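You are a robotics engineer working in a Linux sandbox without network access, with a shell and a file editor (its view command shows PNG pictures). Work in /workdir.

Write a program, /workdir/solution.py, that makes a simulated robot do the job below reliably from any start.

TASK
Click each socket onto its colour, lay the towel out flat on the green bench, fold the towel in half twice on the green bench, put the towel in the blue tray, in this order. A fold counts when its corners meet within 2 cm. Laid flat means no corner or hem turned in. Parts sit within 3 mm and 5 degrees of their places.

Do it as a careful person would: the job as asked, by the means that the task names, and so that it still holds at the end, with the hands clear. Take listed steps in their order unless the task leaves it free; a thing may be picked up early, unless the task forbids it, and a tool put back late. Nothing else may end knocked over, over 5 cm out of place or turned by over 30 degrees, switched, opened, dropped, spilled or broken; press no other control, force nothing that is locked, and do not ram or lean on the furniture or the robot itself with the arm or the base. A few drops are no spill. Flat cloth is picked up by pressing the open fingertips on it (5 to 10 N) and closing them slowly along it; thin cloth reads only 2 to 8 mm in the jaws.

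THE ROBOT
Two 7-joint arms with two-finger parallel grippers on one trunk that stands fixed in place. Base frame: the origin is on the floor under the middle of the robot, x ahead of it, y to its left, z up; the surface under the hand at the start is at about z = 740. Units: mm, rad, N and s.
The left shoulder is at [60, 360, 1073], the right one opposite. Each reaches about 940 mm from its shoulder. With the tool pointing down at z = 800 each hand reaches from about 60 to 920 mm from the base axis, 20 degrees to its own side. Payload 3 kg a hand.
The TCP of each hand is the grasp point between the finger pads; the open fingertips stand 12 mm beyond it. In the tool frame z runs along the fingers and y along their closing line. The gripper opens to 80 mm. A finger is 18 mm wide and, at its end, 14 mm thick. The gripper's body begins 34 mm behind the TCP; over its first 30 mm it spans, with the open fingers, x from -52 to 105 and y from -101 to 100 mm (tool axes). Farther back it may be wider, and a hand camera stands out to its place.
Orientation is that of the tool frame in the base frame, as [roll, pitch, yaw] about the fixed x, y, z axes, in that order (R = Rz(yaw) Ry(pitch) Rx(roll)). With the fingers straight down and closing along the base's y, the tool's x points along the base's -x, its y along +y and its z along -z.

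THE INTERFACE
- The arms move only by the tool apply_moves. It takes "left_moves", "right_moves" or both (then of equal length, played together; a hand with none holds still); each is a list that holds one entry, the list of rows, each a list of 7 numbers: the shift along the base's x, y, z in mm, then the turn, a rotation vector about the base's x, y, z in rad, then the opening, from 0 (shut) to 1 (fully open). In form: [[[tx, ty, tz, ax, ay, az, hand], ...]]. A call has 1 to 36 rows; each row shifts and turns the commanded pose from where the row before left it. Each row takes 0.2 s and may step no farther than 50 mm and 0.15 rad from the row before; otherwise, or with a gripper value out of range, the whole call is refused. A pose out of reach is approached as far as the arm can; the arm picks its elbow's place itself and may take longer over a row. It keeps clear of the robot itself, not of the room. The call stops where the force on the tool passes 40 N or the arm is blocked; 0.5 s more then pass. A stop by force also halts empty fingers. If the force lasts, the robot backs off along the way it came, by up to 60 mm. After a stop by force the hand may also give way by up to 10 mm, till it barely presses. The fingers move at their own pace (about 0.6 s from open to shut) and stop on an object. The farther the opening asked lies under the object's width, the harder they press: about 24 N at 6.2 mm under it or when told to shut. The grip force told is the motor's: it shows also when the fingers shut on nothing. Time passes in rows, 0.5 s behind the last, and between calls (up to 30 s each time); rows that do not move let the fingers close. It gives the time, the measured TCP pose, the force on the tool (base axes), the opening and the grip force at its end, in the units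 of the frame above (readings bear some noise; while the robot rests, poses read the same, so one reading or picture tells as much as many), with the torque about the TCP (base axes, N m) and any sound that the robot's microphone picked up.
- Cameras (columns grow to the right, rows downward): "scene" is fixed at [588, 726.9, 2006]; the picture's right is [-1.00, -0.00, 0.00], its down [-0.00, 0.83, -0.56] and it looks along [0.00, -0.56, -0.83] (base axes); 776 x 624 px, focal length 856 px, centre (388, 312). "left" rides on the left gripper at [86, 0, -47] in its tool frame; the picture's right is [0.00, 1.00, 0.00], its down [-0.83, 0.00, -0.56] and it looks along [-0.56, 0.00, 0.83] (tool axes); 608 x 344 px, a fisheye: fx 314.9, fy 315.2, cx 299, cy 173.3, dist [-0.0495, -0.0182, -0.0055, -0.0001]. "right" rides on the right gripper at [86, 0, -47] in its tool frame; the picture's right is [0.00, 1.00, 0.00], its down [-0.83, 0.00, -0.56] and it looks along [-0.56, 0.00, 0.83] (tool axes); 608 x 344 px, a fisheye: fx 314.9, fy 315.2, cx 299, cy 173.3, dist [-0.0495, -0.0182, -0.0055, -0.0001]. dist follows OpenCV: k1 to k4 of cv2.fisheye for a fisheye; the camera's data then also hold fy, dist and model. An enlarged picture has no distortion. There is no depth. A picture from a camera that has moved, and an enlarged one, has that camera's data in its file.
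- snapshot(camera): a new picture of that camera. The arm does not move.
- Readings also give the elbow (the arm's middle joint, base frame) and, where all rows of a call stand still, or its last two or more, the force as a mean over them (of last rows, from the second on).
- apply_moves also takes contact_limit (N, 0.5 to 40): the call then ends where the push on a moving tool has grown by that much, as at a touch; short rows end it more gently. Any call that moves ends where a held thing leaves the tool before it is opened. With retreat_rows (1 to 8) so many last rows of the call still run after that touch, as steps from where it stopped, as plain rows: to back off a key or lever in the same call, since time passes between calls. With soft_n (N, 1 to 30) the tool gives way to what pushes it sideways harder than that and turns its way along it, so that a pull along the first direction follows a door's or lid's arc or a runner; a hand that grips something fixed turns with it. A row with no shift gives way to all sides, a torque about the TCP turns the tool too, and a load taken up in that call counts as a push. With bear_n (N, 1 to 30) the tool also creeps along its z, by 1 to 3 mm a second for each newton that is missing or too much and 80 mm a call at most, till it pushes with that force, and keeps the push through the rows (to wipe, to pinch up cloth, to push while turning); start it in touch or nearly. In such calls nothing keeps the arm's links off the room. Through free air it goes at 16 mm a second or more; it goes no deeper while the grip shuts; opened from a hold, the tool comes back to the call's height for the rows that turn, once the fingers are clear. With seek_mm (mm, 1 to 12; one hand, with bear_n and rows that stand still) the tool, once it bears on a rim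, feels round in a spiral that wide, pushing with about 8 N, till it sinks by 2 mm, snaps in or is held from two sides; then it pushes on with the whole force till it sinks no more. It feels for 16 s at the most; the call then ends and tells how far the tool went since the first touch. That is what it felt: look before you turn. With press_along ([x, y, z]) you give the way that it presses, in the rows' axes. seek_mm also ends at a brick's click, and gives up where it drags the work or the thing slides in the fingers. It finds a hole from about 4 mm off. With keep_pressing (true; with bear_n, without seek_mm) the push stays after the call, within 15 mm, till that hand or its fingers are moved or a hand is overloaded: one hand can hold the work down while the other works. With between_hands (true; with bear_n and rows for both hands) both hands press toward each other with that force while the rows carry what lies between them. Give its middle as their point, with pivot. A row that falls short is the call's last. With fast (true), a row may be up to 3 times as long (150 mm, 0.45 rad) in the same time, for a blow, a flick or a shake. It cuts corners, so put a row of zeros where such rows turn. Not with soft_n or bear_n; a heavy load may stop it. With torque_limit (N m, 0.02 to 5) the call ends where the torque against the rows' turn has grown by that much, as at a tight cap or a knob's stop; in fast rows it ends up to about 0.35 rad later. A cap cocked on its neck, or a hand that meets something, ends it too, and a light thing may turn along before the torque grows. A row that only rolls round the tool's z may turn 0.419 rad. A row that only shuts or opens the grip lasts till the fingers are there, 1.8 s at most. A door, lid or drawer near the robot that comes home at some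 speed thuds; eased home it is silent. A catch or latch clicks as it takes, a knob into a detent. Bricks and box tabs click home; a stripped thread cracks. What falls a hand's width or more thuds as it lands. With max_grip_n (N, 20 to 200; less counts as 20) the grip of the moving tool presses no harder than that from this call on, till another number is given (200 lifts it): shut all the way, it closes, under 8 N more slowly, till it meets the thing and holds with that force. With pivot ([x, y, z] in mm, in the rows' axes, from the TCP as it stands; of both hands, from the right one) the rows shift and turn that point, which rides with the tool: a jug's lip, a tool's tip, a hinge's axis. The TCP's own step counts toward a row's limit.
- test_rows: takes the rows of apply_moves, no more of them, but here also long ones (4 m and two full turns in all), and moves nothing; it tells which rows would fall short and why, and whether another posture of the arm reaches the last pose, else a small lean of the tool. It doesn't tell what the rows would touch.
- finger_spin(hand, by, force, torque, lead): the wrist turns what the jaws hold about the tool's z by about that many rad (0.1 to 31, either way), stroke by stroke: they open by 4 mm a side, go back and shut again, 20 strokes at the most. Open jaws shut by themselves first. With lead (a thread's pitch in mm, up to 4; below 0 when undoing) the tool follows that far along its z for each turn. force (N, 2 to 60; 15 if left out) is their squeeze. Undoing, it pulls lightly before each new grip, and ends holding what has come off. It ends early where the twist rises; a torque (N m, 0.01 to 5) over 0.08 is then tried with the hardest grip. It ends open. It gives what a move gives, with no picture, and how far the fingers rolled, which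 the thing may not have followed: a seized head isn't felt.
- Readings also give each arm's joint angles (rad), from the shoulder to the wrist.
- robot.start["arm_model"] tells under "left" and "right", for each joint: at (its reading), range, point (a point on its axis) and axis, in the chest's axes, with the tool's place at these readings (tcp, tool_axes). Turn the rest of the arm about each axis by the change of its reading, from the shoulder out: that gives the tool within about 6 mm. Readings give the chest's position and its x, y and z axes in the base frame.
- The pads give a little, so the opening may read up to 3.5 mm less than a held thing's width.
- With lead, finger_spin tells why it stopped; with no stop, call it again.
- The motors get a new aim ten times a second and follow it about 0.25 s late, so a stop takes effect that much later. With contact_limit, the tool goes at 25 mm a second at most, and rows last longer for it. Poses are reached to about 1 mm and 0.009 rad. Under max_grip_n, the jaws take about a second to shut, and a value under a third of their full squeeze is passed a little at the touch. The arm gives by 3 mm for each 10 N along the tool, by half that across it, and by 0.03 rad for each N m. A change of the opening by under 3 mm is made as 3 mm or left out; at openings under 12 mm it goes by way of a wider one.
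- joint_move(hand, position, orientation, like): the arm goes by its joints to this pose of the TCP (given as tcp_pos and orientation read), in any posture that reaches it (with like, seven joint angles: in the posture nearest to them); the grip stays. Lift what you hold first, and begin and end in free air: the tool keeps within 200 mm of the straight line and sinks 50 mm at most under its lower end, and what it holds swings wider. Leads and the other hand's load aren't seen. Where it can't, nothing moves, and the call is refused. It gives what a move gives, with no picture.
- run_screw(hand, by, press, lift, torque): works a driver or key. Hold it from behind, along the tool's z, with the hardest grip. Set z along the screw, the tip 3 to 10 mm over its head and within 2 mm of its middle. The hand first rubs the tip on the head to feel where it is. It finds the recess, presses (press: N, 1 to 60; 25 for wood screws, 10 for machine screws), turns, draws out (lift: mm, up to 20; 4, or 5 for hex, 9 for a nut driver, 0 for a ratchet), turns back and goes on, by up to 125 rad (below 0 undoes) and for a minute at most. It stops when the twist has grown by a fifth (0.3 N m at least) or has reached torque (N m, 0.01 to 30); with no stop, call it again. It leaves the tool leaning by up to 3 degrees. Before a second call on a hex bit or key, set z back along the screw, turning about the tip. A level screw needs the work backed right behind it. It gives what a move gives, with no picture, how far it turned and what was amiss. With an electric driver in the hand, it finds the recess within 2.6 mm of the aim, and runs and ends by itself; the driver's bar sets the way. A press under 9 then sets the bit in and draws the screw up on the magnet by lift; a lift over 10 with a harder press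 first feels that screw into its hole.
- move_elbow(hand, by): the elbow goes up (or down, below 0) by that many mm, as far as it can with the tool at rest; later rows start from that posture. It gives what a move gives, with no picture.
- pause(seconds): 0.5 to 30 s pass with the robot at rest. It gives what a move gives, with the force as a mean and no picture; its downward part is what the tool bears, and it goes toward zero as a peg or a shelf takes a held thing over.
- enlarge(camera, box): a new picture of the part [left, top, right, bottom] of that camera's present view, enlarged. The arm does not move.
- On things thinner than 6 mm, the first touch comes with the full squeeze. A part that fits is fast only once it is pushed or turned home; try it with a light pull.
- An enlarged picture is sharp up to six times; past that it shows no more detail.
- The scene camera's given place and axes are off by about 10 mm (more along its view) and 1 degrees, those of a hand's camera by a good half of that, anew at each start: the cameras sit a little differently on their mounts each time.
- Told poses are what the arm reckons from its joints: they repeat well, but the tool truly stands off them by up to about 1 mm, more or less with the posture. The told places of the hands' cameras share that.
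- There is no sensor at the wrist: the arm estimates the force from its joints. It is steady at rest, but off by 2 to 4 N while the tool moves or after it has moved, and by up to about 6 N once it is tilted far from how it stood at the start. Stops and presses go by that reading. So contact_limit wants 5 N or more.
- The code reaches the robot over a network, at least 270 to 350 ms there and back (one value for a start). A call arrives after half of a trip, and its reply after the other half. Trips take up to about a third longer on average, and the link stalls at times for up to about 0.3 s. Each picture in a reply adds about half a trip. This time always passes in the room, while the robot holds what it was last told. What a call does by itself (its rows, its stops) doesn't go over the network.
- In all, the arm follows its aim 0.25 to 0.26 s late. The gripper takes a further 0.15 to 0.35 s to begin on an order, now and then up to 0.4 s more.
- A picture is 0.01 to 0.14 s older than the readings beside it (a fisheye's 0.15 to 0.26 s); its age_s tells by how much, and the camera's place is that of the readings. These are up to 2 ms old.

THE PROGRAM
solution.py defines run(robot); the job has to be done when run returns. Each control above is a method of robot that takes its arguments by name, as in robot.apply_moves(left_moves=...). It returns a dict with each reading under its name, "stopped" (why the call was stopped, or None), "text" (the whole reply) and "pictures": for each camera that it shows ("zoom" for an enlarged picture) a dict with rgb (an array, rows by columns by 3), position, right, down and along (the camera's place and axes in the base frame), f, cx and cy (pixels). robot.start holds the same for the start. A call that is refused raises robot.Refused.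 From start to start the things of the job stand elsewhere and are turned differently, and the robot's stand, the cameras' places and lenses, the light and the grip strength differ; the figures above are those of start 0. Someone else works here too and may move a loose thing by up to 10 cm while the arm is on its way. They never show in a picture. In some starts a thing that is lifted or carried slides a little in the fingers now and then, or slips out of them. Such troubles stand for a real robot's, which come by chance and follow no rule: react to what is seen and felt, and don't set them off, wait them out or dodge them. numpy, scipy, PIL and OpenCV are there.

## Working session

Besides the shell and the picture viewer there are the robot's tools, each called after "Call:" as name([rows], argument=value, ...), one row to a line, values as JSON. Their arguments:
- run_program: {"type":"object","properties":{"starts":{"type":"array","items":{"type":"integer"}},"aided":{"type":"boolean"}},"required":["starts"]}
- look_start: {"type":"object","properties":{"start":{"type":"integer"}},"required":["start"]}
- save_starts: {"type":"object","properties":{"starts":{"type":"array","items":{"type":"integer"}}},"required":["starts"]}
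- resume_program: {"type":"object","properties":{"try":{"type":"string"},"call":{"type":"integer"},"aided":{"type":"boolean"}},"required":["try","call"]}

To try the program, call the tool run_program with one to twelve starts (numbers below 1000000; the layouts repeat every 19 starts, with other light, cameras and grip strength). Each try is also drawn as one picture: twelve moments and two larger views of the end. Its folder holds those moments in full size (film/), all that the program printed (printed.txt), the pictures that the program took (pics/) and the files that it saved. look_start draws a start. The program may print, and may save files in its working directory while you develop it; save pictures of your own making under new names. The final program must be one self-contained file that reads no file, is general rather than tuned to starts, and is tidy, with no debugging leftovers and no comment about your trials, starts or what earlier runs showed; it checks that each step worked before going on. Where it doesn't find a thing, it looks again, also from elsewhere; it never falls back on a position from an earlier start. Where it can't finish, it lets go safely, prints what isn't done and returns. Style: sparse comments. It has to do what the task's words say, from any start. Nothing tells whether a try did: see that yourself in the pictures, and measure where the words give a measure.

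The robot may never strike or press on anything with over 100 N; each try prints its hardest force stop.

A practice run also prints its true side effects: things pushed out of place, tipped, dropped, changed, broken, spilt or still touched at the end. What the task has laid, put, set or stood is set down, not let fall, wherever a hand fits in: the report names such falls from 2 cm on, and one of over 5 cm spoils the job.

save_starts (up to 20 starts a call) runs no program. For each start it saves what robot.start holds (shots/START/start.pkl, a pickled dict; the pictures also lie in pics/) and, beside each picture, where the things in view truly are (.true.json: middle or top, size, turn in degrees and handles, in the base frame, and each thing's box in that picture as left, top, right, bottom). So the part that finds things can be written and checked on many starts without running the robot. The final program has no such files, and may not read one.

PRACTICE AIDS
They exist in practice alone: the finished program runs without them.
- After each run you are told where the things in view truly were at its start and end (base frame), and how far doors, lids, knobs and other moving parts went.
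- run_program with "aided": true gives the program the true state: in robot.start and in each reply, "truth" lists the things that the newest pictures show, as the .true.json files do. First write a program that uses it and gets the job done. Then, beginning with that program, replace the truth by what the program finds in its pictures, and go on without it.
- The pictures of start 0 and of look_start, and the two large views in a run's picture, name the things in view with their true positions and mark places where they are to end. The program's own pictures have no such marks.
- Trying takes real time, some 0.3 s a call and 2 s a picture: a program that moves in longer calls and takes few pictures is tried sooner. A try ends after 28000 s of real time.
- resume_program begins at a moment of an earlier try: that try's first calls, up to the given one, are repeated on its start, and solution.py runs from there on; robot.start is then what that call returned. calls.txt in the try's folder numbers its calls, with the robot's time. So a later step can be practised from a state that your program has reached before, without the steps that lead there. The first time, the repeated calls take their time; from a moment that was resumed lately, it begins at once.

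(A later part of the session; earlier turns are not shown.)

Call:
run_program(starts=[400,401,402,403,405,406,408,409,413,414,416,417], aided=true)

```text
start 400: the program ran to its end; ended at 910 s after 350 calls; force stops 0; side effects: towel tray was pushed out of place; picture: runs/050_start400/film.png
truly, at the start (base frame, mm): socket rail middle [508.0, 73.0, 763.0], turned 87.0 degrees; banded socket middle [380.0, 153.0, 768.0], turned -46.0 degrees; banded socket middle [473.0, 164.0, 768.0], turned 34.0 degrees; banded socket middle [287.0, 255.0, 749.0], turned 16.0 degrees; banded socket middle [486.0, 235.0, 768.0], turned -100.0 degrees; banded socket middle [599.0, 256.0, 768.0], turned 48.0 degrees; banded socket middle [328.0, 136.0, 768.0], turned -19.0 degrees; banded socket middle [560.0, 173.0, 768.0], turned 158.0 degrees; banded socket middle [427.0, 160.0, 768.0], turned -8.0 degrees; towel middle [481.0, -207.0, 759.0], its own corners [[507.0, -233.0, 741.0], [554.0, -121.0, 746.0], [446.0, -127.0, 741.0], [407.0, -338.0, 754.0]], 30% lying open; green bench top [670.0, -160.0, 740.0], turned -90.0 degrees; towel tray top [443.0, -479.0, 744.0], turned -102.0 degrees; socket board middle [461.0, 155.0, 746.0], turned -82.0 degrees; blue tray middle [443.0, -479.0, 755.0], turned -102.0 degrees
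truly, at the end (base frame, mm): socket rail middle [508.0, 73.0, 763.0], turned 87.0 degrees; banded socket middle [380.0, 153.0, 768.0], turned -46.0 degrees; banded socket middle [473.0, 164.0, 768.0], turned 34.0 degrees; banded socket middle [287.0, 255.0, 749.0], turned 16.0 degrees; banded socket middle [486.0, 235.0, 768.0], turned -100.0 degrees; banded socket middle [599.0, 256.0, 768.0], turned 48.0 degrees; banded socket middle [328.0, 136.0, 768.0], turned -19.0 degrees; banded socket middle [560.0, 173.0, 768.0], turned 158.0 degrees; banded socket middle [427.0, 160.0, 768.0], turned -8.0 degrees; towel middle [439.0, -231.0, 747.0], its own corners [[315.0, -146.0, 746.0], [479.0, -112.0, 741.0], [479.0, -91.0, 744.0], [307.0, -161.0, 746.0]], 32% lying open; green bench top [670.0, -160.0, 740.0], turned -90.0 degrees; towel tray top [560.0, -604.0, 744.0], turned -90.0 degrees; socket board middle [461.0, 155.0, 746.0], turned -82.0 degrees

start 401: the program ran to its end; ended at 912 s after 352 calls; force stops 0; side effects: towel tray was pushed out of place; picture: runs/050_start401/film.png
truly, at the start (base frame, mm): socket rail middle [572.0, 67.0, 762.0], turned -97.0 degrees; banded socket middle [508.0, 159.0, 768.0], turned -169.0 degrees; banded socket middle [552.0, 249.0, 768.0], turned 40.0 degrees; banded socket middle [368.0, 245.0, 768.0], turned -154.0 degrees; banded socket middle [513.0, 227.0, 768.0], turned 58.0 degrees; banded socket middle [471.0, 163.0, 768.0], turned -65.0 degrees; banded socket middle [306.0, 188.0, 768.0], turned -114.0 degrees; banded socket middle [423.0, 287.0, 753.0], turned -1.0 degrees; banded socket middle [363.0, 138.0, 768.0], turned 154.0 degrees; towel middle [466.0, -168.0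, 760.0], its own corners [[490.0, -194.0, 741.0], [544.0, -95.0, 750.0], [424.0, -86.0, 741.0], [405.0, -312.0, 769.0]], 28% lying open; green bench top [670.0, -160.0, 740.0], turned -90.0 degrees; towel tray top [447.0, -415.0, 744.0], turned -91.0 degrees; socket board middle [469.0, 167.0, 746.0], turned -91.0 degrees; blue tray middle [447.0, -415.0, 755.0], turned -91.0 degrees
truly, at the end (base frame, mm): socket rail middle [572.0, 67.0, 762.0], turned -97.0 degrees; banded socket middle [508.0, 159.0, 768.0], turned -169.0 degrees; banded socket middle [552.0, 249.0, 768.0], turned 40.0 degrees; banded socket middle [368.0, 245.0, 768.0], turned -154.0 degrees; banded socket middle [513.0, 227.0, 768.0], turned 58.0 degrees; banded socket middle [471.0, 163.0, 768.0], turned -65.0 degrees; banded socket middle [306.0, 188.0, 768.0], turned -114.0 degrees; banded socket middle [423.0, 287.0, 753.0], turned -1.0 degrees; banded socket middle [363.0, 138.0, 768.0], turned 154.0 degrees; towel middle [630.0, -276.0, 750.0], its own corners [[598.0, -332.0, 743.0], [524.0, -429.0, 748.0], [419.0, -205.0, 741.0], [677.0, -67.0, 741.0]], 56% lying open; green bench top [670.0, -160.0, 740.0], turned -90.0 degrees; towel tray top [559.0, -620.0, 744.0], turned -90.0 degrees; socket board middle [469.0, 167.0, 746.0], turned -91.0 degrees

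start 402: the program ran to its end; ended at 957 s after 379 calls; force stops 2, the hardest at 40 N; side effects: towel tray was pushed out of place; picture: runs/050_start402/film.png
truly, at the start (base frame, mm): socket rail middle [465.0, 112.0, 763.0], turned -90.0 degrees; banded socket middle [504.0, 254.0, 768.0], turned 75.0 degrees; banded socket middle [570.0, 194.0, 768.0], turned 88.0 degrees; banded socket middle [275.0, 211.0, 749.0], turned 67.0 degrees; banded socket middle [442.0, 228.0, 768.0], turned -1.0 degrees; banded socket middle [480.0, 220.0, 768.0], turned -88.0 degrees; banded socket middle [409.0, 185.0, 768.0], turned -11.0 degrees; banded socket middle [311.0, 254.0, 768.0], turned -117.0 degrees; banded socket middle [373.0, 244.0, 768.0], turned 21.0 degrees; towel middle [434.0, -137.0, 765.0], its own corners [[455.0, -172.0, 741.0], [519.0, -80.0, 745.0], [405.0, -53.0, 741.0], [366.0, -242.0, 741.0]], 21% lying open; green bench top [670.0, -160.0, 740.0], turned -90.0 degrees; towel tray top [505.0, -515.0, 744.0], turned -94.0 degrees; socket board middle [465.0, 170.0, 746.0], turned -90.0 degrees
truly, at the end (base frame, mm): socket rail middle [465.0, 112.0, 763.0], turned -90.0 degrees; banded socket middle [504.0, 254.0, 768.0], turned 75.0 degrees; banded socket middle [570.0, 194.0, 768.0], turned 88.0 degrees; banded socket middle [275.0, 211.0, 749.0], turned 67.0 degrees; banded socket middle [442.0, 228.0, 768.0], turned -1.0 degrees; banded socket middle [480.0, 220.0, 768.0], turned -88.0 degrees; banded socket middle [409.0, 185.0, 768.0], turned -11.0 degrees; banded socket middle [311.0, 254.0, 768.0], turned -117.0 degrees; banded socket middle [373.0, 244.0, 768.0], turned 21.0 degrees; towel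 middle [608.0, -186.0, 745.0], its own corners [[721.0, 0.0, 746.0], [452.0, -82.0, 743.0], [530.0, -422.0, 752.0], [650.0, -239.0, 741.0]], 69% lying open; green bench top [670.0, -160.0, 740.0], turned -90.0 degrees; towel tray top [559.0, -573.0, 744.0], turned -90.0 degrees; socket board middle [465.0, 170.0, 746.0], turned -90.0 degrees

start 403: the program ran to its end; ended at 913 s after 381 calls; force stops 0; side effects: towel tray was pushed out of place; picture: runs/050_start403/film.png
truly, at the start (base frame, mm): socket rail middle [570.0, 243.0, 763.0], turned -87.0 degrees; banded socket middle [532.0, 304.0, 768.0], turned 173.0 degrees; banded socket middle [628.0, 430.0, 748.0], turned 1.0 degrees; banded socket middle [425.0, 311.0, 768.0], turned -70.0 degrees; banded socket middle [447.0, 351.0, 768.0], turned -159.0 degrees; banded socket middle [721.0, 376.0, 768.0], turned -176.0 degrees; banded socket middle [406.0, 359.0, 768.0], turned -88.0 degrees; banded socket middle [606.0, 336.0, 768.0], turned -67.0 degrees; banded socket middle [547.0, 383.0, 768.0], turned 80.0 degrees; towel middle [607.0, -27.0, 760.0], its own corners [[644.0, -54.0, 741.0], [656.0, 58.0, 755.0], [557.0, 35.0, 741.0], [592.0, -167.0, 741.0]], 25% lying open; green bench top [770.0, -10.0, 740.0], turned -90.0 degrees; towel tray top [612.0, -366.0, 744.0], turned -97.0 degrees; socket board middle [566.0, 301.0, 746.0], turned -87.0 degrees; blue tray middle [612.0, -366.0, 755.0], turned -97.0 degrees
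truly, at the end (base frame, mm): socket rail middle [570.0, 243.0, 763.0], turned -87.0 degrees; banded socket middle [532.0, 304.0, 768.0], turned 173.0 degrees; banded socket middle [628.0, 430.0, 748.0], turned 1.0 degrees; banded socket middle [425.0, 311.0, 768.0], turned -70.0 degrees; banded socket middle [447.0, 351.0, 768.0], turned -159.0 degrees; banded socket middle [721.0, 376.0, 768.0], turned -176.0 degrees; banded socket middle [406.0, 359.0, 768.0], turned -88.0 degrees; banded socket middle [606.0, 336.0, 768.0], turned -67.0 degrees; banded socket middle [547.0, 383.0, 768.0], turned 80.0 degrees; towel middle [549.0, -49.0, 748.0], its own corners [[442.0, 30.0, 741.0], [460.0, 50.0, 743.0], [580.0, 79.0, 746.0], [596.0, 67.0, 741.0]], 29% lying open; green bench top [770.0, -10.0, 740.0], turned -90.0 degrees; towel tray top [586.0, -459.0, 744.0], turned -90.0 degrees; socket board middle [566.0, 301.0, 746.0], turned -87.0 degrees

start 405: the program ran to its end; ended at 910 s after 358 calls; force stops 0; side effects: towel tray was pushed out of place; picture: runs/050_start405/film.png
truly, at the start (base frame, mm): socket rail middle [539.0, 119.0, 760.0], turned 92.0 degrees; banded socket middle [453.0, 232.0, 768.0], turned -76.0 degrees; banded socket middle [642.0, 242.0, 768.0], turned -127.0 degrees; banded socket middle [362.0, 258.0, 768.0], turned -24.0 degrees; banded socket middle [535.0, 288.0, 768.0], turned -90.0 degrees; banded socket middle [594.0, 240.0, 768.0], turned -142.0 degrees; banded socket middle [412.0, 258.0, 768.0], turned 71.0 degrees; banded socket middle [542.0, 236.0, 768.0], turned 123.0 degrees; banded socket middle [665.0, 353.0, 754.0], turned -168.0 degrees; towel middle [516.0, -120.0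, 760.0], its own corners [[540.0, -144.0, 741.0], [595.0, -45.0, 749.0], [485.0, -46.0, 741.0], [437.0, -253.0, 742.0]], 27% lying open; green bench top [720.0, -110.0, 740.0], turned -90.0 degrees; towel tray top [485.0, -439.0, 744.0], turned -94.0 degrees; socket board middle [515.0, 220.0, 746.0], turned -90.0 degrees; blue tray middle [485.0, -439.0, 755.0], turned -94.0 degrees
truly, at the end (base frame, mm): socket rail middle [539.0, 119.0, 760.0], turned 92.0 degrees; banded socket middle [453.0, 232.0, 768.0], turned -76.0 degrees; banded socket middle [642.0, 242.0, 768.0], turned -127.0 degrees; banded socket middle [362.0, 258.0, 768.0], turned -24.0 degrees; banded socket middle [535.0, 288.0, 768.0], turned -90.0 degrees; banded socket middle [594.0, 240.0, 768.0], turned -142.0 degrees; banded socket middle [412.0, 258.0, 768.0], turned 71.0 degrees; banded socket middle [542.0, 236.0, 768.0], turned 123.0 degrees; banded socket middle [665.0, 353.0, 754.0], turned -168.0 degrees; towel middle [497.0, -249.0, 755.0], its own corners [[454.0, -298.0, 741.0], [565.0, -196.0, 741.0], [588.0, -206.0, 741.0], [435.0, -289.0, 744.0]], 30% lying open; green bench top [720.0, -110.0, 740.0], turned -90.0 degrees; towel tray top [558.0, -553.0, 744.0], turned -90.0 degrees; socket board middle [515.0, 220.0, 746.0], turned -90.0 degrees

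start 406: the program ran to its end; ended at 967 s after 375 calls; force stops 1, the hardest at 40 N; side effects: towel tray was pushed out of place; picture: runs/050_start406/film.png
truly, at the start (base frame, mm): socket rail middle [557.0, 156.0, 763.0], turned -97.0 degrees; banded socket middle [556.0, 210.0, 768.0], turned 107.0 degrees; banded socket middle [682.0, 209.0, 768.0], turned -20.0 degrees; banded socket middle [636.0, 276.0, 768.0], turned 40.0 degrees; banded socket middle [676.0, 288.0, 768.0], turned -67.0 degrees; banded socket middle [722.0, 249.0, 768.0], turned -139.0 degrees; banded socket middle [627.0, 209.0, 768.0], turned -10.0 degrees; banded socket middle [399.0, 252.0, 768.0], turned -150.0 degrees; banded socket middle [548.0, 288.0, 768.0], turned 127.0 degrees; towel middle [534.0, -50.0, 761.0], its own corners [[547.0, -87.0, 741.0], [635.0, -8.0, 742.0], [557.0, 22.0, 741.0], [451.0, -161.0, 743.0]], 21% lying open; green bench top [770.0, -110.0, 740.0], turned -90.0 degrees; towel tray top [578.0, -475.0, 744.0], turned -117.0 degrees; socket board middle [565.0, 214.0, 746.0], turned -97.0 degrees
truly, at the end (base frame, mm): socket rail middle [557.0, 156.0, 763.0], turned -97.0 degrees; banded socket middle [556.0, 210.0, 768.0], turned 107.0 degrees; banded socket middle [682.0, 209.0, 768.0], turned -20.0 degrees; banded socket middle [636.0, 276.0, 768.0], turned 40.0 degrees; banded socket middle [676.0, 288.0, 768.0], turned -67.0 degrees; banded socket middle [722.0, 249.0, 768.0], turned -139.0 degrees; banded socket middle [627.0, 209.0, 768.0], turned -10.0 degrees; banded socket middle [399.0, 252.0, 768.0], turned -150.0 degrees; banded socket middle [548.0, 288.0, 768.0], turned 127.0 degrees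; towel middle [581.0, -182.0, 748.0], its own corners [[754.0, -218.0, 744.0], [754.0, -209.0, 751.0], [465.0, -53.0, 743.0], [462.0, -51.0, 741.0]], 40% lying open; green bench top [770.0, -110.0, 740.0], turned -90.0 degrees; towel tray top [586.0, -540.0, 744.0], turned -90.0 degrees; socket board middle [565.0, 214.0, 746.0], turned -97.0 degrees

start 408: the program ran to its end; ended at 959 s after 374 calls; force stops 2, the hardest at 40 N; side effects: towel tray was pushed out of place; picture: runs/050_start408/film.png
truly, at the start (base frame, mm): socket rail middle [515.0, 162.0, 763.0], turned -90.0 degrees; banded socket middle [601.0, 255.0, 768.0], turned -66.0 degrees; banded socket middle [554.0, 277.0, 768.0], turned -36.0 degrees; banded socket middle [400.0, 320.0, 756.0], turned -65.0 degrees; banded socket middle [564.0, 229.0, 768.0], turned 78.0 degrees; banded socket middle [351.0, 224.0, 768.0], turned -71.0 degrees; banded socket middle [345.0, 343.0, 752.0], turned 11.0 degrees; banded socket middle [349.0, 269.0, 768.0], turned -40.0 degrees; banded socket middle [439.0, 229.0, 768.0], turned 147.0 degrees; towel middle [526.0, -78.0, 761.0], its own corners [[551.0, -105.0, 741.0], [603.0, -1.0, 745.0], [491.0, -9.0, 741.0], [490.0, -201.0, 741.0]], 22% lying open; green bench top [720.0, -110.0, 740.0], turned -90.0 degrees; towel tray top [498.0, -428.0, 744.0], turned -95.0 degrees; socket board middle [515.0, 220.0, 746.0], turned -90.0 degrees; blue tray middle [498.0, -428.0, 755.0], turned -95.0 degrees
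truly, at the end (base frame, mm): socket rail middle [515.0, 162.0, 763.0], turned -90.0 degrees; banded socket middle [601.0, 255.0, 768.0], turned -66.0 degrees; banded socket middle [554.0, 277.0, 768.0], turned -36.0 degrees; banded socket middle [400.0, 320.0, 756.0], turned -65.0 degrees; banded socket middle [564.0, 229.0, 768.0], turned 78.0 degrees; banded socket middle [351.0, 224.0, 768.0], turned -71.0 degrees; banded socket middle [345.0, 343.0, 752.0], turned 11.0 degrees; banded socket middle [349.0, 269.0, 768.0], turned -40.0 degrees; banded socket middle [439.0, 229.0, 768.0], turned 147.0 degrees; towel middle [591.0, -106.0, 741.0], its own corners [[749.0, -305.0, 741.0], [387.0, -268.0, 741.0], [434.0, 96.0, 747.0], [783.0, 50.0, 763.0]], 97% lying open; green bench top [720.0, -110.0, 740.0], turned -90.0 degrees; towel tray top [560.0, -519.0, 744.0], turned -90.0 degrees; socket board middle [515.0, 220.0, 746.0], turned -90.0 degrees

start 409: the program ran to its end; ended at 931 s after 366 calls; force stops 1, the hardest at 40 N; side effects: towel tray was pushed out of place; picture: runs/050_start409/film.png
truly, at the start (base frame, mm): socket rail middle [585.0, 119.0, 762.0], turned 104.0 degrees; banded socket middle [357.0, 291.0, 768.0], turned -106.0 degrees; banded socket middle [536.0, 331.0, 748.0], turned 3.0 degrees; banded socket middle [334.0, 171.0, 768.0], turned 68.0 degrees; banded socket middle [480.0, 212.0, 768.0], turned 19.0 degrees; banded socket middle [460.0, 274.0, 768.0], turned -36.0 degrees; banded socket middle [376.0, 211.0, 768.0], turned 78.0 degrees; banded socket middle [518.0, 234.0, 768.0], turned -89.0 degrees; banded socket middle [397.0, 279.0, 768.0], turned -89.0 degrees; towel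 middle [466.0, -118.0, 761.0], its own corners [[490.0, -144.0, 741.0], [544.0, -45.0, 749.0], [430.0, -41.0, 741.0], [397.0, -254.0, 758.0]], 28% lying open; green bench top [670.0, -110.0, 740.0], turned -90.0 degrees; towel tray top [431.0, -357.0, 744.0], turned -87.0 degrees; socket board middle [458.0, 212.0, 746.0], turned -89.0 degrees; blue tray middle [431.0, -357.0, 755.0], turned -87.0 degrees
truly, at the end (base frame, mm): socket rail middle [585.0, 119.0, 762.0], turned 104.0 degrees; banded socket middle [357.0, 291.0, 768.0], turned -106.0 degrees; banded socket middle [536.0, 331.0, 748.0], turned 3.0 degrees; banded socket middle [334.0, 171.0, 768.0], turned 68.0 degrees; banded socket middle [480.0, 212.0, 768.0], turned 19.0 degrees; banded socket middle [460.0, 274.0, 768.0], turned -36.0 degrees; banded socket middle [376.0, 211.0, 768.0], turned 78.0 degrees; banded socket middle [518.0, 234.0, 768.0], turned -89.0 degrees; banded socket middle [397.0, 279.0, 768.0], turned -89.0 degrees; towel middle [583.0, -185.0, 741.0], its own corners [[741.0, -393.0, 741.0], [371.0, -337.0, 749.0], [424.0, 27.0, 741.0], [791.0, -40.0, 753.0]], 99% lying open; green bench top [670.0, -110.0, 740.0], turned -90.0 degrees; towel tray top [559.0, -587.0, 744.0], turned -90.0 degrees; socket board middle [458.0, 212.0, 746.0], turned -89.0 degrees

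start 413: the program ran to its end; ended at 5846 s after 2489 calls; force stops 2, the hardest at 54 N; side effects: none; picture: runs/050_start413/film.png
truly, at the start (base frame, mm): socket rail middle [480.0, 125.0, 763.0], turned -90.0 degrees; banded socket middle [557.0, 181.0, 768.0], turned -86.0 degrees; banded socket middle [536.0, 243.0, 768.0], turned 33.0 degrees; banded socket middle [326.0, 215.0, 768.0], turned 79.0 degrees; banded socket middle [420.0, 232.0, 768.0], turned 112.0 degrees; banded socket middle [619.0, 204.0, 768.0], turned -90.0 degrees; banded socket middle [483.0, 207.0, 768.0], turned -166.0 degrees; banded socket middle [622.0, 255.0, 768.0], turned -24.0 degrees; banded socket middle [375.0, 197.0, 768.0], turned -107.0 degrees; towel middle [420.0, -138.0, 760.0], its own corners [[458.0, -166.0, 741.0], [490.0, -46.0, 741.0], [372.0, -78.0, 751.0], [394.0, -301.0, 741.0]], 31% lying open; green bench top [670.0, -160.0, 740.0], turned -90.0 degrees; towel tray top [475.0, -482.0, 744.0], turned -86.0 degrees; socket board middle [479.0, 183.0, 746.0], turned -90.0 degrees
truly, at the end (base frame, mm): socket rail middle [480.0, 125.0, 763.0], turned -90.0 degrees; banded socket middle [557.0, 181.0, 768.0], turned -86.0 degrees; banded socket middle [536.0, 243.0, 768.0], turned 33.0 degrees; banded socket middle [326.0, 215.0, 768.0], turned 79.0 degrees; banded socket middle [420.0, 232.0, 768.0], turned 112.0 degrees; banded socket middle [619.0, 204.0, 768.0], turned -90.0 degrees; banded socket middle [483.0, 207.0, 768.0], turned -166.0 degrees; banded socket middle [622.0, 255.0, 768.0], turned -24.0 degrees; banded socket middle [375.0, 197.0, 768.0], turned -107.0 degrees; towel middle [522.0, -204.0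, 757.0], its own corners [[495.0, -266.0, 741.0], [611.0, -26.0, 742.0], [539.0, -163.0, 741.0], [354.0, -360.0, 741.0]], 33% lying open; green bench top [670.0, -160.0, 740.0], turned -90.0 degrees; towel tray top [477.0, -485.0, 744.0], turned -86.0 degrees; blue tray middle [477.0, -485.0, 755.0], turned -86.0 degrees

start 414: the program ran to its end; ended at 969 s after 393 calls; force stops 0; side effects: none; picture: runs/050_start414/film.png
truly, at the start (base frame, mm): socket rail middle [510.0, 170.0, 763.0], turned -88.0 degrees; banded socket middle [435.0, 252.0, 768.0], turned 125.0 degrees; banded socket middle [565.0, 310.0, 768.0], turned -26.0 degrees; banded socket middle [656.0, 300.0, 768.0], turned 79.0 degrees; banded socket middle [500.0, 230.0, 768.0], turned -178.0 degrees; banded socket middle [604.0, 309.0, 768.0], turned 171.0 degrees; banded socket middle [383.0, 235.0, 768.0], turned 156.0 degrees; banded socket middle [571.0, 231.0, 768.0], turned -100.0 degrees; banded socket middle [380.0, 283.0, 768.0], turned 177.0 degrees; towel middle [521.0, -100.0, 762.0], its own corners [[556.0, -117.0, 741.0], [562.0, 12.0, 753.0], [452.0, -23.0, 741.0], [521.0, -249.0, 743.0]], 25% lying open; green bench top [720.0, -110.0, 740.0], turned -90.0 degrees; towel tray top [551.0, -476.0, 744.0], turned -97.0 degrees; socket board middle [508.0, 228.0, 746.0], turned -88.0 degrees; blue tray middle [551.0, -476.0, 755.0], turned -97.0 degrees
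truly, at the end (base frame, mm): socket rail middle [510.0, 170.0, 763.0], turned -88.0 degrees; banded socket middle [435.0, 252.0, 768.0], turned 125.0 degrees; banded socket middle [565.0, 310.0, 768.0], turned -26.0 degrees; banded socket middle [656.0, 300.0, 768.0], turned 79.0 degrees; banded socket middle [500.0, 230.0, 768.0], turned -178.0 degrees; banded socket middle [604.0, 309.0, 768.0], turned 171.0 degrees; banded socket middle [383.0, 235.0, 768.0], turned 156.0 degrees; banded socket middle [571.0, 231.0, 768.0], turned -100.0 degrees; banded socket middle [380.0, 283.0, 768.0], turned 177.0 degrees; towel middle [501.0, -100.0, 749.0], its own corners [[379.0, -37.0, 741.0], [550.0, 14.0, 741.0], [534.0, 28.0, 741.0], [423.0, 8.0, 753.0]], 30% lying open; green bench top [720.0, -110.0, 740.0], turned -90.0 degrees; towel tray top [563.0, -511.0, 744.0], turned -90.0 degrees; socket board middle [508.0, 228.0, 746.0], turned -88.0 degrees

start 416: the program ran to its end; ended at 914 s after 336 calls; force stops 0; side effects: towel tray was pushed out of place; picture: runs/050_start416/film.png
truly, at the start (base frame, mm): socket rail middle [504.0, 252.0, 763.0], turned -92.0 degrees; banded socket middle [517.0, 322.0, 768.0], turned -40.0 degrees; banded socket middle [434.0, 360.0, 768.0], turned 19.0 degrees; banded socket middle [396.0, 328.0, 768.0], turned -27.0 degrees; banded socket middle [389.0, 387.0, 768.0], turned 73.0 degrees; banded socket middle [478.0, 347.0, 768.0], turned 81.0 degrees; banded socket middle [436.0, 312.0, 768.0], turned 86.0 degrees; banded socket middle [613.0, 440.0, 753.0], turned 163.0 degrees; banded socket middle [348.0, 394.0, 768.0], turned 88.0 degrees; towel middle [555.0, -10.0,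 761.0], its own corners [[595.0, -40.0, 741.0], [623.0, 81.0, 742.0], [509.0, 64.0, 741.0], [540.0, -153.0, 741.0]], 25% lying open; green bench top [720.0, -10.0, 740.0], turned -90.0 degrees; towel tray top [560.0, -373.0, 744.0], turned -80.0 degrees; socket board middle [507.0, 310.0, 746.0], turned -92.0 degrees
truly, at the end (base frame, mm): socket rail middle [504.0, 252.0, 763.0], turned -92.0 degrees; banded socket middle [517.0, 322.0, 768.0], turned -40.0 degrees; banded socket middle [434.0, 360.0, 768.0], turned 19.0 degrees; banded socket middle [396.0, 328.0, 768.0], turned -27.0 degrees; banded socket middle [389.0, 387.0, 768.0], turned 73.0 degrees; banded socket middle [478.0, 347.0, 768.0], turned 81.0 degrees; banded socket middle [436.0, 312.0, 768.0], turned 86.0 degrees; banded socket middle [613.0, 440.0, 753.0], turned 163.0 degrees; banded socket middle [348.0, 394.0, 768.0], turned 88.0 degrees; towel middle [590.0, -42.0, 742.0], its own corners [[716.0, 133.0, 762.0], [406.0, 142.0, 741.0], [412.0, -230.0, 746.0], [750.0, -199.0, 741.0]], 89% lying open; green bench top [720.0, -10.0, 740.0], turned -90.0 degrees; towel tray top [560.0, -428.0, 744.0], turned -90.0 degrees; socket board middle [507.0, 310.0, 746.0], turned -92.0 degrees

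start 417: the program ran to its end; ended at 691 s after 272 calls; force stops 0; side effects: none; picture: runs/050_start417/film.png
truly, at the start (base frame, mm): socket rail middle [465.0, 112.0, 763.0], turned -90.0 degrees; banded socket middle [562.0, 190.0, 768.0], turned 138.0 degrees; banded socket middle [630.0, 241.0, 768.0], turned 126.0 degrees; banded socket middle [315.0, 293.0, 749.0], turned -174.0 degrees; banded socket middle [342.0, 187.0, 768.0], turned 13.0 degrees; banded socket middle [517.0, 233.0, 768.0], turned -4.0 degrees; banded socket middle [390.0, 168.0, 768.0], turned -128.0 degrees; banded socket middle [486.0, 181.0, 768.0], turned 46.0 degrees; banded socket middle [428.0, 246.0, 768.0], turned -94.0 degrees; towel middle [517.0, -145.0, 762.0], its own corners [[541.0, -165.0, 741.0], [615.0, -61.0, 741.0], [519.0, -64.0, 742.0], [458.0, -274.0, 747.0]], 24% lying open; green bench top [670.0, -160.0, 740.0], turned -90.0 degrees; towel tray top [496.0, -483.0, 744.0], turned -63.0 degrees; blue tray middle [496.0, -483.0, 755.0], turned -63.0 degrees; socket board middle [465.0, 170.0, 746.0], turned -90.0 degrees
truly, at the end (base frame, mm): socket rail middle [465.0, 112.0, 763.0], turned -90.0 degrees; banded socket middle [562.0, 190.0, 768.0], turned 138.0 degrees; banded socket middle [630.0, 241.0, 768.0], turned 126.0 degrees; banded socket middle [315.0, 293.0, 749.0], turned -174.0 degrees; banded socket middle [342.0, 187.0, 768.0], turned 13.0 degrees; banded socket middle [517.0, 233.0, 768.0], turned -4.0 degrees; banded socket middle [390.0, 168.0, 768.0], turned -128.0 degrees; banded socket middle [486.0, 181.0, 768.0], turned 46.0 degrees; banded socket middle [428.0, 246.0, 768.0], turned -94.0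 degrees; towel middle [490.0, -469.0, 748.0], its own corners [[526.0, -344.0, 745.0], [540.0, -365.0, 747.0], [523.0, -348.0, 750.0], [520.0, -347.0, 750.0]], 26% lying open; green bench top [670.0, -160.0, 740.0], turned -90.0 degrees; towel tray top [495.0, -484.0, 744.0], turned -63.0 degrees; blue tray middle [495.0, -484.0, 755.0], turned -63.0 degrees
```

```bash
cd /workdir; cat > dev/tf.sh <<'E'
#!/bin/bash
# the folding part of the towel logs
cd /workdir; for d in runs/$1; do [ -f $d/log.txt ] || continue; echo "== $d $(grep -oE 't=[0-9]+' $d/log.txt | tail -1)"; awk '/^SOCKETS|^bench/{f=1} f' $d/log.txt | awk '/^## fold 1/{print "   rounds", n; n=0; g=1} /^## (spread|by one|drag|sweep)/{n++; g=0} (g||/^(TROUBLE|END|TIME|FAILED|Trace|SOCKETS)/)&&!/^(  #|tray|wall|straight|## fold 1|v[0-9])/{print} END{print "   rounds", n}' | sed -E 's/\.[0-9]+([],])/\1/g; s/, /,/g; s/ v[0-9]+_[a-z_]+//' | cut -c1-${2:-130}; done
E
chmod +x dev/tf.sh; dev/tf.sh '050_*'
```

```text
== runs/050_start400 t=910
   rounds 3
pinched (2.50 2.50)
STATE 0.51 open 0.52 z [2,9,7,1] d [371,2,371,3,370,372] [190,379,184,370] [4,4,3,2] [0,2,0,1] [13,2,21,3]
## fold 2 19 13
pinched (3.20 2.30)
pinched (6.50)
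hangs (3.10 2.50) open 0.07 z [-43,-37,-46,-45] d [50,12,37,6,42,46]
STATE 0.25 open 0.26 z [1,11,9,3] d [13,3,11,8,13,13] [198,179,180,183] [6,12,4,5] [0,0,1,0] [13,8,37,29]
TROUBLE the second fold is not neat
STATE 0.25 open 0.26 z [1,11,9,3] d [13,3,11,8,13,13] [198,179,180,183] [7,11,4,5] [0,0,1,0] [13,8,37,29]
   rounds 7
pinched (2.50 2.50)
STATE 0.50 open 0.51 z [1,15,10,1] d [17,363,10,371,373,361] [180,378,187,372] [2,1,3,3] [0,1,0,1] [16,21,12,12]
## fold 2 19 13
pinched (2.30 2.20)
pinched (4.30)
hangs (2.30 4.30) open 0.13 z [-95,-32,-36,-81] d [156,59,172,36,149,183]
STATE 0.31 open 0.32 z [6,1,4,6] d [167,21,185,17,172,178] [252,252,181,257] [65,62,13,12] [67,36,6,61] [0,0,53,18]
TROUBLE the second fold is not neat
STATE 0.31 open 0.32 z [6,1,4,6] d [167,21,185,17,172,178] [254,254,182,258] [66,63,13,12] [68,37,6,63] [0,0,52,17]
TIME UP
real time 1889.10
   rounds 0
== runs/050_start401 t=911
TROUBLE the fingers missed the towel
TROUBLE the towel slipped out of the fingers
   rounds 11
pinched (2.40 2.40)
STATE 0.51 open 0.52 z [6,1,4,17] d [370,3,365,12,371,364] [187,378,185,373] [3,3,5,2] [0,1,0,1] [12,3,13,14]
## fold 2 19 9
pinched (2.20 5.10)
hangs (2.10 5.00) open 0.10 z [-107,-108,-39,-30] d [44,154,40,130,117,168]
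STATE 0.31 open 0.32 z [3,1,1,1] d [46,168,25,145,126,185] [248,255,171,252] [59,68,0,8] [59,39,4,48] [0,0,32,12]
TROUBLE the second fold is not neat
STATE 0.31 open 0.32 z [3,1,1,1] d [46,168,25,145,126,185] [248,255,170,252] [58,69,0,7] [59,39,3,49] [0,0,32,12]
TIME UP
   rounds 2
== runs/050_start402 t=956
   rounds 3
pinched (2.50 2.50)
STATE 0.50 open 0.51 z [1,1,2,1] d [369,3,366,8,369,367] [186,377,182,368] [3,4,5,2] [0,1,1,1] [9,5,27,3]
## fold 2 19 13
pinched (3.40 4.20)
hangs (3.40 2.20) open 0.08 z [-47,-45,-38,-37] d [8,9,39,27,16,34]
STATE 0.24 open 0.25 z [2,3,4,1] d [3,3,13,16,4,16] [192,169,179,183] [6,4,5,5] [0,1,2,1] [7,8,46,29]
TROUBLE the second fold is not neat
STATE 0.24 open 0.25 z [2,3,4,1] d [3,3,13,16,4,16] [192,168,178,183] [6,4,5,4] [0,1,2,1] [8,10,47,31]
   rounds 6
pinched (2.50 2.50)
STATE 0.49 open 0.51 z [8,14,2,1] d [9,368,5,372,371,369] [180,376,179,372] [2,1,3,9] [0,0,0,3] [8,30,29,15]
## fold 2 19 13
pinched (2.20 3.60)
hangs (2.20 2.20) open 0.12 z [-124,-36,-37,-108] d [201,49,219,57,211,222]
STATE 0.33 open 0.36 z [1,1,1,2] d [221,7,234,12,224,230] [274,196,257,191] [3,28,32,39] [17,19,22,27] [4,3,13,10]
TROUBLE the second fold is not neat
STATE 0.33 open 0.36 z [1,1,1,2] d [221,7,234,12,224,230] [275,196,257,189] [3,27,32,39] [16,19,22,27] [4,3,13,11]
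TROUBLE the fingers missed the towel
TIME UP
   rounds 3
== runs/050_start403 t=912
   rounds 4
pinched (2.40 2.40)
STATE 0.51 open 0.52 z [1,2,2,1] d [3,361,6,369,363,367] [185,380,187,370] [3,6,3,3] [1,3,0,1] [8,13,3,6]
## fold 2 19 13
pinched (2.10 3.90)
hangs (2.10 3.60) open 0.09 z [-90,-42,-41,-90] d [94,16,95,49,97,100]
STATE 0.30 open 0.30 z [1,1,3,1] d [105,11,133,22,114,125] [227,212,176,224] [40,40,0,7] [34,26,2,34] [0,6,29,16]
TROUBLE the second fold is not neat
STATE 0.29 open 0.30 z [1,1,3,1] d [105,11,133,22,114,125] [227,212,178,223] [40,41,0,8] [34,25,2,35] [0,7,29,15]
   rounds 8
pinched (2.40 2.40)
STATE 0.51 open 0.52 z [1,1,4,9] d [368,5,364,9,367,366] [186,381,185,373] [2,4,4,3] [0,2,0,2] [6,2,5,10]
## fold 2 19 13
pinched (2.10 3.60)
hangs (2.10 3.60) open 0.09 z [-94,-93,-42,-34] d [21,108,27,131,117,126]
STATE 0.27 open 0.29 z [1,3,6,1] d [26,123,20,158,146,137] [204,236,174,238] [54,51,3,5] [52,34,1,47] [0,1,39,18]
TROUBLE the second fold is not neat
STATE 0.27 open 0.29 z [1,3,6,1] d [26,123,20,158,146,137] [202,235,175,237] [53,50,4,5] [51,34,1,45] [0,1,39,19]
TIME UP
real time 1802.90
   rounds 0
== runs/050_start405 t=909
   rounds 9
pinched (2.70 2.70)
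STATE 0.51 open 0.51 z [4,1,1,3] d [367,6,372,4,370,369] [190,380,180,373] [2,6,1,2] [0,3,0,2] [1,6,14,7]
## fold 2 19 13
pinched (5.10 5.50)
hangs (3.40 5.50) open 0.06 z [-41,-33,-45,-40] d [31,14,27,7,32,27]
STATE 0.25 open 0.27 z [1,5,4,1] d [8,6,3,10,11,6] [190,185,188,185] [4,4,5,7] [0,0,1,1] [6,7,16,25]
## tow
spine 11.20 8 open 0.21 z [1,5,4,1] d [8,5,3,10,12,5]
IN TRAY 0.22 open 0.24 z [5,12,12,7] d [18,12,5,5,9,15] [200,150,173,189] [4,14,8,7] [0,3,5,3] -13.12
TROUBLE the towel does not lie neatly in the tray
STATE 0.15 open 0.24 z [5,12,12,7] d [18,12,5,5,9,15] [189,101,195,112] [3,12,3,3] [3,2,0,0] [25,11,7,3]
TROUBLE the towel slipped out of the fingers
TIME UP
   rounds 4
== runs/050_start406 t=966
   rounds 4
pinched (2.50 2.50)
STATE 0.51 open 0.51 z [1,12,3,1] d [11,370,5,372,372,370] [189,378,185,376] [4,6,4,4] [0,1,0,2] [13,14,19,1]
## fold 2 23 13
pinched (2.30 2.90)
pinched (4.50)
hangs (2.30 3.80) open 0.11 z [-107,-39,-36,-106] d [158,45,171,26,166,169]
STATE 0.32 open 0.33 z [1,9,1,1] d [191,14,202,15,191,202] [289,184,283,169] [55,11,46,38] [24,34,31,42] [0,0,0,13]
TROUBLE the second fold is not neat
STATE 0.32 open 0.33 z [1,9,1,1] d [191,14,202,15,191,202] [290,183,285,169] [55,11,46,39] [24,34,31,42] [0,0,0,12]
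   rounds 7
pinched (2.50 2.50)
STATE 0.50 open 0.51 z [5,11,2,1] d [10,362,4,364,368,358] [182,381,182,371] [3,4,9,5] [0,3,0,3] [9,21,27,13]
## fold 2 23 13
pinched (0.00 2.30)
pinched (0.00 3.10)
pinched (0.00 3.60)
TROUBLE the fingers missed the towel
STATE 0.39 open 0.40 z [4,11,3,1] d [11,328,4,336,332,332] [193,244,199,363] [28,5,1,49] [1,29,33,29] [0,1,13,0]
TIME UP
real time 1954.23
   rounds 0
== runs/050_start408 t=958
   rounds 3
pinched (2.40 2.40)
STATE 0.50 open 0.51 z [2,7,6,1] d [369,5,371,4,370,370] [182,381,180,374] [2,8,2,3] [0,1,0,2] [9,24,22,2]
## fold 2 23 9
pinched (2.10 4.90)
hangs (2.10 4.90) open 0.11 z [-21,-41,1,1] d [52,117,41,111,75,155]
STATE 0.25 open 0.27 z [1,1,2,1] d [19,91,32,113,106,102] [208,182,180,180] [9,11,0,9] [9,5,0,0] [0,6,40,20]
TROUBLE the second fold is not neat
STATE 0.25 open 0.27 z [1,1,2,1] d [19,91,32,113,106,102] [207,184,180,180] [9,11,0,8] [10,5,0,0] [0,6,39,19]
   rounds 6
pinched (2.40 2.10)
STATE 0.49 open 0.50 z [1,16,3,3] d [37,356,15,375,390,341] [178,378,177,390] [4,3,12,27] [1,2,0,13] [11,28,32,1]
TROUBLE the first fold is not neat
STATE 0.49 open 0.50 z [1,16,3,3] d [37,356,15,375,390,341] [180,378,175,389] [5,2,11,27] [1,2,0,12] [11,26,32,2]
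TIME UP
   rounds 5
== runs/050_start409 t=930
TIME UP
   rounds 16
== runs/050_start413 t=5845
TROUBLE a hand did not get through: out of reach
TROUBLE a hand did not get through: out of reach
TROUBLE a hand did not get through: out of reach
TROUBLE a hand did not get through: out of reach
TROUBLE a hand did not get through: out of reach
TROUBLE a hand did not get through: out of reach
TROUBLE a hand did not get through: out of reach
TROUBLE a hand did not get through: out of reach
TROUBLE a hand did not get through: out of reach
TROUBLE a hand did not get through: out of reach
TROUBLE a hand did not get through: out of reach
TROUBLE a hand did not get through: out of reach
TROUBLE a hand did not get through: out of reach
TROUBLE a hand did not get through: out of reach
TROUBLE a hand did not get through: out of reach
TROUBLE a hand did not get through: out of reach
TROUBLE a hand did not get through: out of reach
TROUBLE a hand did not get through: out of reach
TROUBLE a hand did not get through: out of reach
TROUBLE a hand did not get through: out of reach
TROUBLE a hand did not get through: out of reach
TROUBLE a hand did not get through: out of reach
TROUBLE a hand did not get through: out of reach
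TROUBLE a hand did not get through: out of reach
TROUBLE a hand did not get through: out of reach
TROUBLE a hand did not get through: out of reach
TROUBLE a hand did not get through: out of reach
TROUBLE a hand did not get through: out of reach
TROUBLE a hand did not get through: out of reach
TROUBLE the towel would not lie flat
TROUBLE a hand did not get through: out of reach
TROUBLE a hand did not get through: out of reach
TROUBLE a hand did not get through: out of reach
TROUBLE a hand did not get through: out of reach
TROUBLE a hand did not get through: out of reach
TROUBLE a hand did not get through: out of reach
TROUBLE a hand did not get through: out of reach
TROUBLE a hand did not get through: out of reach
TROUBLE a hand did not get through: out of reach
TROUBLE a hand did not get through: out of reach
TROUBLE a hand did not get through: out of reach
TROUBLE a hand did not get through: out of reach
TROUBLE a hand did not get through: out of reach
TROUBLE a hand did not get through: out of reach
TROUBLE a hand did not get through: out of reach
TROUBLE a hand did not get through: out of reach
TROUBLE a hand did not get through: out of reach
TROUBLE a hand did not get through: out of reach
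TROUBLE a hand did not get through: out of reach
TROUBLE a hand did not get through: out of reach
TROUBLE a hand did not get through: out of reach
TROUBLE a hand did not get through: out of reach
TROUBLE a hand did not get through: out of reach
TROUBLE a hand did not get through: out of reach
TROUBLE a hand did not get through: out of reach
TROUBLE a hand did not get through: out of reach
TROUBLE a hand did not get through: out of reach
TROUBLE a hand did not get through: out of reach
TROUBLE a hand did not get through: out of reach
TROUBLE a hand did not get through: out of reach
TROUBLE the towel would not lie flat
TROUBLE a hand did not get through: out of reach
TROUBLE a hand did not get through: out of reach
TROUBLE a hand did not get through: out of reach
TROUBLE a hand did not get through: out of reach
TROUBLE a hand did not get through: out of reach
TROUBLE a hand did not get through: out of reach
TROUBLE a hand did not get through: out of reach
TROUBLE a hand did not get through: out of reach
TROUBLE a hand did not get through: out of reach
TROUBLE a hand did not get through: out of reach
TROUBLE a hand did not get through: out of reach
TROUBLE a hand did not get through: out of reach
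TROUBLE a hand did not get through: out of reach
TROUBLE a hand did not get through: out of reach
TROUBLE a hand did not get through: out of reach
TROUBLE a hand did not get through: out of reach
TROUBLE a hand did not get through: out of reach
TROUBLE a hand did not get through: out of reach
TROUBLE a hand did not get through: out of reach
TROUBLE a hand did not get through: out of reach
TROUBLE a hand did not get through: out of reach
TROUBLE a hand did not get through: out of reach
TROUBLE a hand did not get through: out of reach
TROUBLE a hand did not get through: out of reach
TROUBLE a hand did not get through: out of reach
TROUBLE a hand did not get through: out of reach
TROUBLE a hand did not get through: out of reach
TROUBLE a hand did not get through: out of reach
TROUBLE a hand did not get through: out of reach
TROUBLE a hand did not get through: out of reach
TROUBLE the towel would not lie flat
TROUBLE a hand did not get through: out of reach
TROUBLE a hand did not get through: out of reach
TROUBLE a hand did not get through: out of reach
TROUBLE a hand did not get through: out of reach
TROUBLE a hand did not get through: out of reach
TROUBLE a hand did not get through: out of reach
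TROUBLE a hand did not get through: out of reach
TROUBLE a hand did not get through: out of reach
TROUBLE a hand did not get through: out of reach
TROUBLE a hand did not get through: out of reach
TROUBLE a hand did not get through: out of reach
TROUBLE a hand did not get through: out of reach
TROUBLE a hand did not get through: out of reach
TROUBLE a hand did not get through: out of reach
TROUBLE a hand did not get through: out of reach
TROUBLE a hand did not get through: out of reach
TROUBLE a hand did not get through: out of reach
TROUBLE a hand did not get through: out of reach
TROUBLE a hand did not get through: out of reach
TROUBLE a hand did not get through: out of reach
TROUBLE a hand did not get through: out of reach
TROUBLE a hand did not get through: out of reach
TROUBLE a hand did not get through: out of reach
TROUBLE a hand did not get through: out of reach
TROUBLE a hand did not get through: out of reach
TROUBLE a hand did not get through: out of reach
TROUBLE a hand did not get through: out of reach
TROUBLE a hand did not get through: out of reach
TROUBLE a hand did not get through: out of reach
TROUBLE the towel would not lie flat
TROUBLE a hand did not get through: out of reach
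TROUBLE a hand did not get through: out of reach
TROUBLE a hand did not get through: out of reach
TROUBLE a hand did not get through: out of reach
TROUBLE a hand did not get through: out of reach
TROUBLE a hand did not get through: out of reach
TROUBLE a hand did not get through: out of reach
TROUBLE a hand did not get through: out of reach
TROUBLE a hand did not get through: out of reach
TROUBLE a hand did not get through: out of reach
TROUBLE a hand did not get through: out of reach
TROUBLE a hand did not get through: out of reach
TROUBLE a hand did not get through: out of reach
TROUBLE a hand did not get through: out of reach
TROUBLE a hand did not get through: out of reach
TROUBLE a hand did not get through: out of reach
TROUBLE a hand did not get through: out of reach
TROUBLE a hand did not get through: out of reach
TROUBLE a hand did not get through: out of reach
TROUBLE a hand did not get through: out of reach
TROUBLE a hand did not get through: out of reach
TROUBLE a hand did not get through: out of reach
TROUBLE a hand did not get through: out of reach
TROUBLE a hand did not get through: out of reach
TROUBLE a hand did not get through: out of reach
TROUBLE a hand did not get through: out of reach
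TROUBLE a hand did not get through: out of reach
TROUBLE a hand did not get through: out of reach
TROUBLE a hand did not get through: out of reach
TROUBLE a hand did not get through: out of reach
TROUBLE the towel would not lie flat
TROUBLE a hand did not get through: out of reach
TROUBLE a hand did not get through: out of reach
TROUBLE a hand did not get through: out of reach
TROUBLE a hand did not get through: out of reach
TROUBLE a hand did not get through: out of reach
TROUBLE a hand did not get through: out of reach
TROUBLE a hand did not get through: out of reach
TROUBLE a hand did not get through: out of reach
TROUBLE a hand did not get through: out of reach
TROUBLE a hand did not get through: out of reach
TROUBLE a hand did not get through: out of reach
TROUBLE a hand did not get through: out of reach
TROUBLE a hand did not get through: out of reach
TROUBLE a hand did not get through: out of reach
TROUBLE a hand did not get through: out of reach
TROUBLE a hand did not get through: out of reach
TROUBLE a hand did not get through: out of reach
TROUBLE a hand did not get through: out of reach
TROUBLE a hand did not get through: out of reach
TROUBLE a hand did not get through: out of reach
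TROUBLE a hand did not get through: out of reach
TROUBLE a hand did not get through: out of reach
TROUBLE a hand did not get through: out of reach
TROUBLE a hand did not get through: out of reach
TROUBLE a hand did not get through: out of reach
TROUBLE a hand did not get through: out of reach
TROUBLE a hand did not get through: out of reach
TROUBLE a hand did not get through: out of reach
TROUBLE a hand did not get through: out of reach
TROUBLE the towel would not lie flat
TROUBLE a hand did not get through: out of reach
TROUBLE a hand did not get through: out of reach
TROUBLE a hand did not get through: out of reach
TROUBLE a hand did not get through: out of reach
TROUBLE a hand did not get through: out of reach
TROUBLE a hand did not get through: out of reach
TROUBLE a hand did not get through: out of reach
TROUBLE a hand did not get through: out of reach
TROUBLE a hand did not get through: out of reach
TROUBLE a hand did not get through: out of reach
TROUBLE a hand did not get through: out of reach
TROUBLE a hand did not get through: out of reach
TROUBLE a hand did not get through: out of reach
TROUBLE a hand did not get through: out of reach
TROUBLE a hand did not get through: out of reach
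TROUBLE a hand did not get through: out of reach
TROUBLE a hand did not get through: out of reach
TROUBLE a hand did not get through: out of reach
TROUBLE a hand did not get through: out of reach
TROUBLE a hand did not get through: out of reach
TROUBLE a hand did not get through: out of reach
TROUBLE a hand did not get through: out of reach
TROUBLE a hand did not get through: out of reach
TROUBLE a hand did not get through: out of reach
TROUBLE a hand did not get through: out of reach
TROUBLE a hand did not get through: out of reach
TROUBLE a hand did not get through: out of reach
TROUBLE a hand did not get through: out of reach
TROUBLE a hand did not get through: out of reach
TROUBLE a hand did not get through: out of reach
TROUBLE the towel would not lie flat
TROUBLE a hand did not get through: out of reach
TROUBLE a hand did not get through: out of reach
TROUBLE a hand did not get through: out of reach
TROUBLE a hand did not get through: out of reach
TROUBLE a hand did not get through: out of reach
TROUBLE a hand did not get through: out of reach
TROUBLE a hand did not get through: out of reach
TROUBLE a hand did not get through: out of reach
TROUBLE a hand did not get through: out of reach
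TROUBLE a hand did not get through: out of reach
TROUBLE a hand did not get through: out of reach
TROUBLE a hand did not get through: out of reach
TROUBLE a hand did not get through: out of reach
TROUBLE a hand did not get through: out of reach
TROUBLE a hand did not get through: out of reach
TROUBLE a hand did not get through: out of reach
TROUBLE a hand did not get through: out of reach
TROUBLE a hand did not get through: out of reach
TROUBLE a hand did not get through: out of reach
TROUBLE a hand did not get through: out of reach
TROUBLE a hand did not get through: out of reach
TROUBLE a hand did not get through: out of reach
TROUBLE a hand did not get through: out of reach
TROUBLE a hand did not get through: out of reach
TROUBLE a hand did not get through: out of reach
TROUBLE a hand did not get through: out of reach
TROUBLE a hand did not get through: out of reach
TROUBLE a hand did not get through: out of reach
TROUBLE a hand did not get through: out of reach
TROUBLE a hand did not get through: out of reach
TROUBLE the towel would not lie flat
FAILED the towel would not lie flat
END open 0.33 z [1,2,1,1] d [266,154,270,169,112,421]
   rounds 240
== runs/050_start414 t=968
   rounds 6
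pinched (2.60 2.80)
STATE 0.51 open 0.52 z [2,1,1,1] d [366,3,370,6,368,368] [188,376,188,371] [2,3,1,3] [0,0,0,3] [8,4,2,4]
## fold 2 19 9
pinched (2.50 3.60)
hangs (2.40 3.70) open 0.07 z [-38,-33,-45,-46] d [44,14,13,29,40,23]
STATE 0.24 open 0.26 z [1,5,5,2] d [9,9,4,19,18,12] [190,182,183,181] [8,7,5,13] [0,1,2,2] [8,35,21,57]
TROUBLE the second fold is not neat
STATE 0.24 open 0.26 z [1,5,5,2] d [9,9,4,19,18,12] [190,183,184,181] [8,7,6,12] [0,1,2,2] [8,33,19,56]
   rounds 7
pinched (3.10 3.20)
STATE 0.51 open 0.51 z [1,6,7,1] d [9,362,7,367,370,359] [184,379,186,373] [4,2,4,2] [0,1,1,2] [17,17,11,4]
## fold 2 19 9
pinched (2.60 4.00)
hangs (2.50 3.80) open 0.09 z [-98,-33,-43,-87] d [119,39,80,34,112,94]
STATE 0.29 open 0.30 z [1,1,1,13] d [178,21,113,64,168,127] [213,235,182,191] [5,43,1,8] [25,22,1,13] [4,1,29,17]
TROUBLE the second fold is not neat
STATE 0.29 open 0.30 z [1,1,1,13] d [178,21,113,64,168,127] [213,236,183,188] [2,43,1,9] [25,21,1,10] [4,1,29,18]
TIME UP
real time 1892.40
   rounds 0
== runs/050_start416 t=912
TIME UP
   rounds 14
== runs/050_start417 t=690
   rounds 8
pinched (2.50 2.50)
STATE 0.51 open 0.52 z [1,1,1,1] d [363,5,370,7,367,366] [185,381,184,372] [2,5,2,2] [0,0,0,1] [9,4,4,7]
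## fold 2 23 9
pinched (3.80 4.00)
hangs (3.60 4.00) open 0.07 z [-44,-30,-47,-49] d [38,19,24,11,29,38]
STATE 0.25 open 0.27 z [1,4,5,4] d [7,17,1,12,12,17] [186,185,187,184] [8,8,3,7] [0,0,0,1] [11,40,22,29]
## tow
spine 13.40 14 open 0.22 z [1,5,5,3] d [7,15,2,12,12,16]
IN TRAY 0.25 open 0.26 z [5,7,10,10] d [25,24,4,8,6,28] [192,186,178,186] [4,3,1,2] [1,1,2,1] -18.46
END open 0.26 z [5,7,10,10] d [25,24,3,8,7,27]
real time 1325.86
   rounds 0
```

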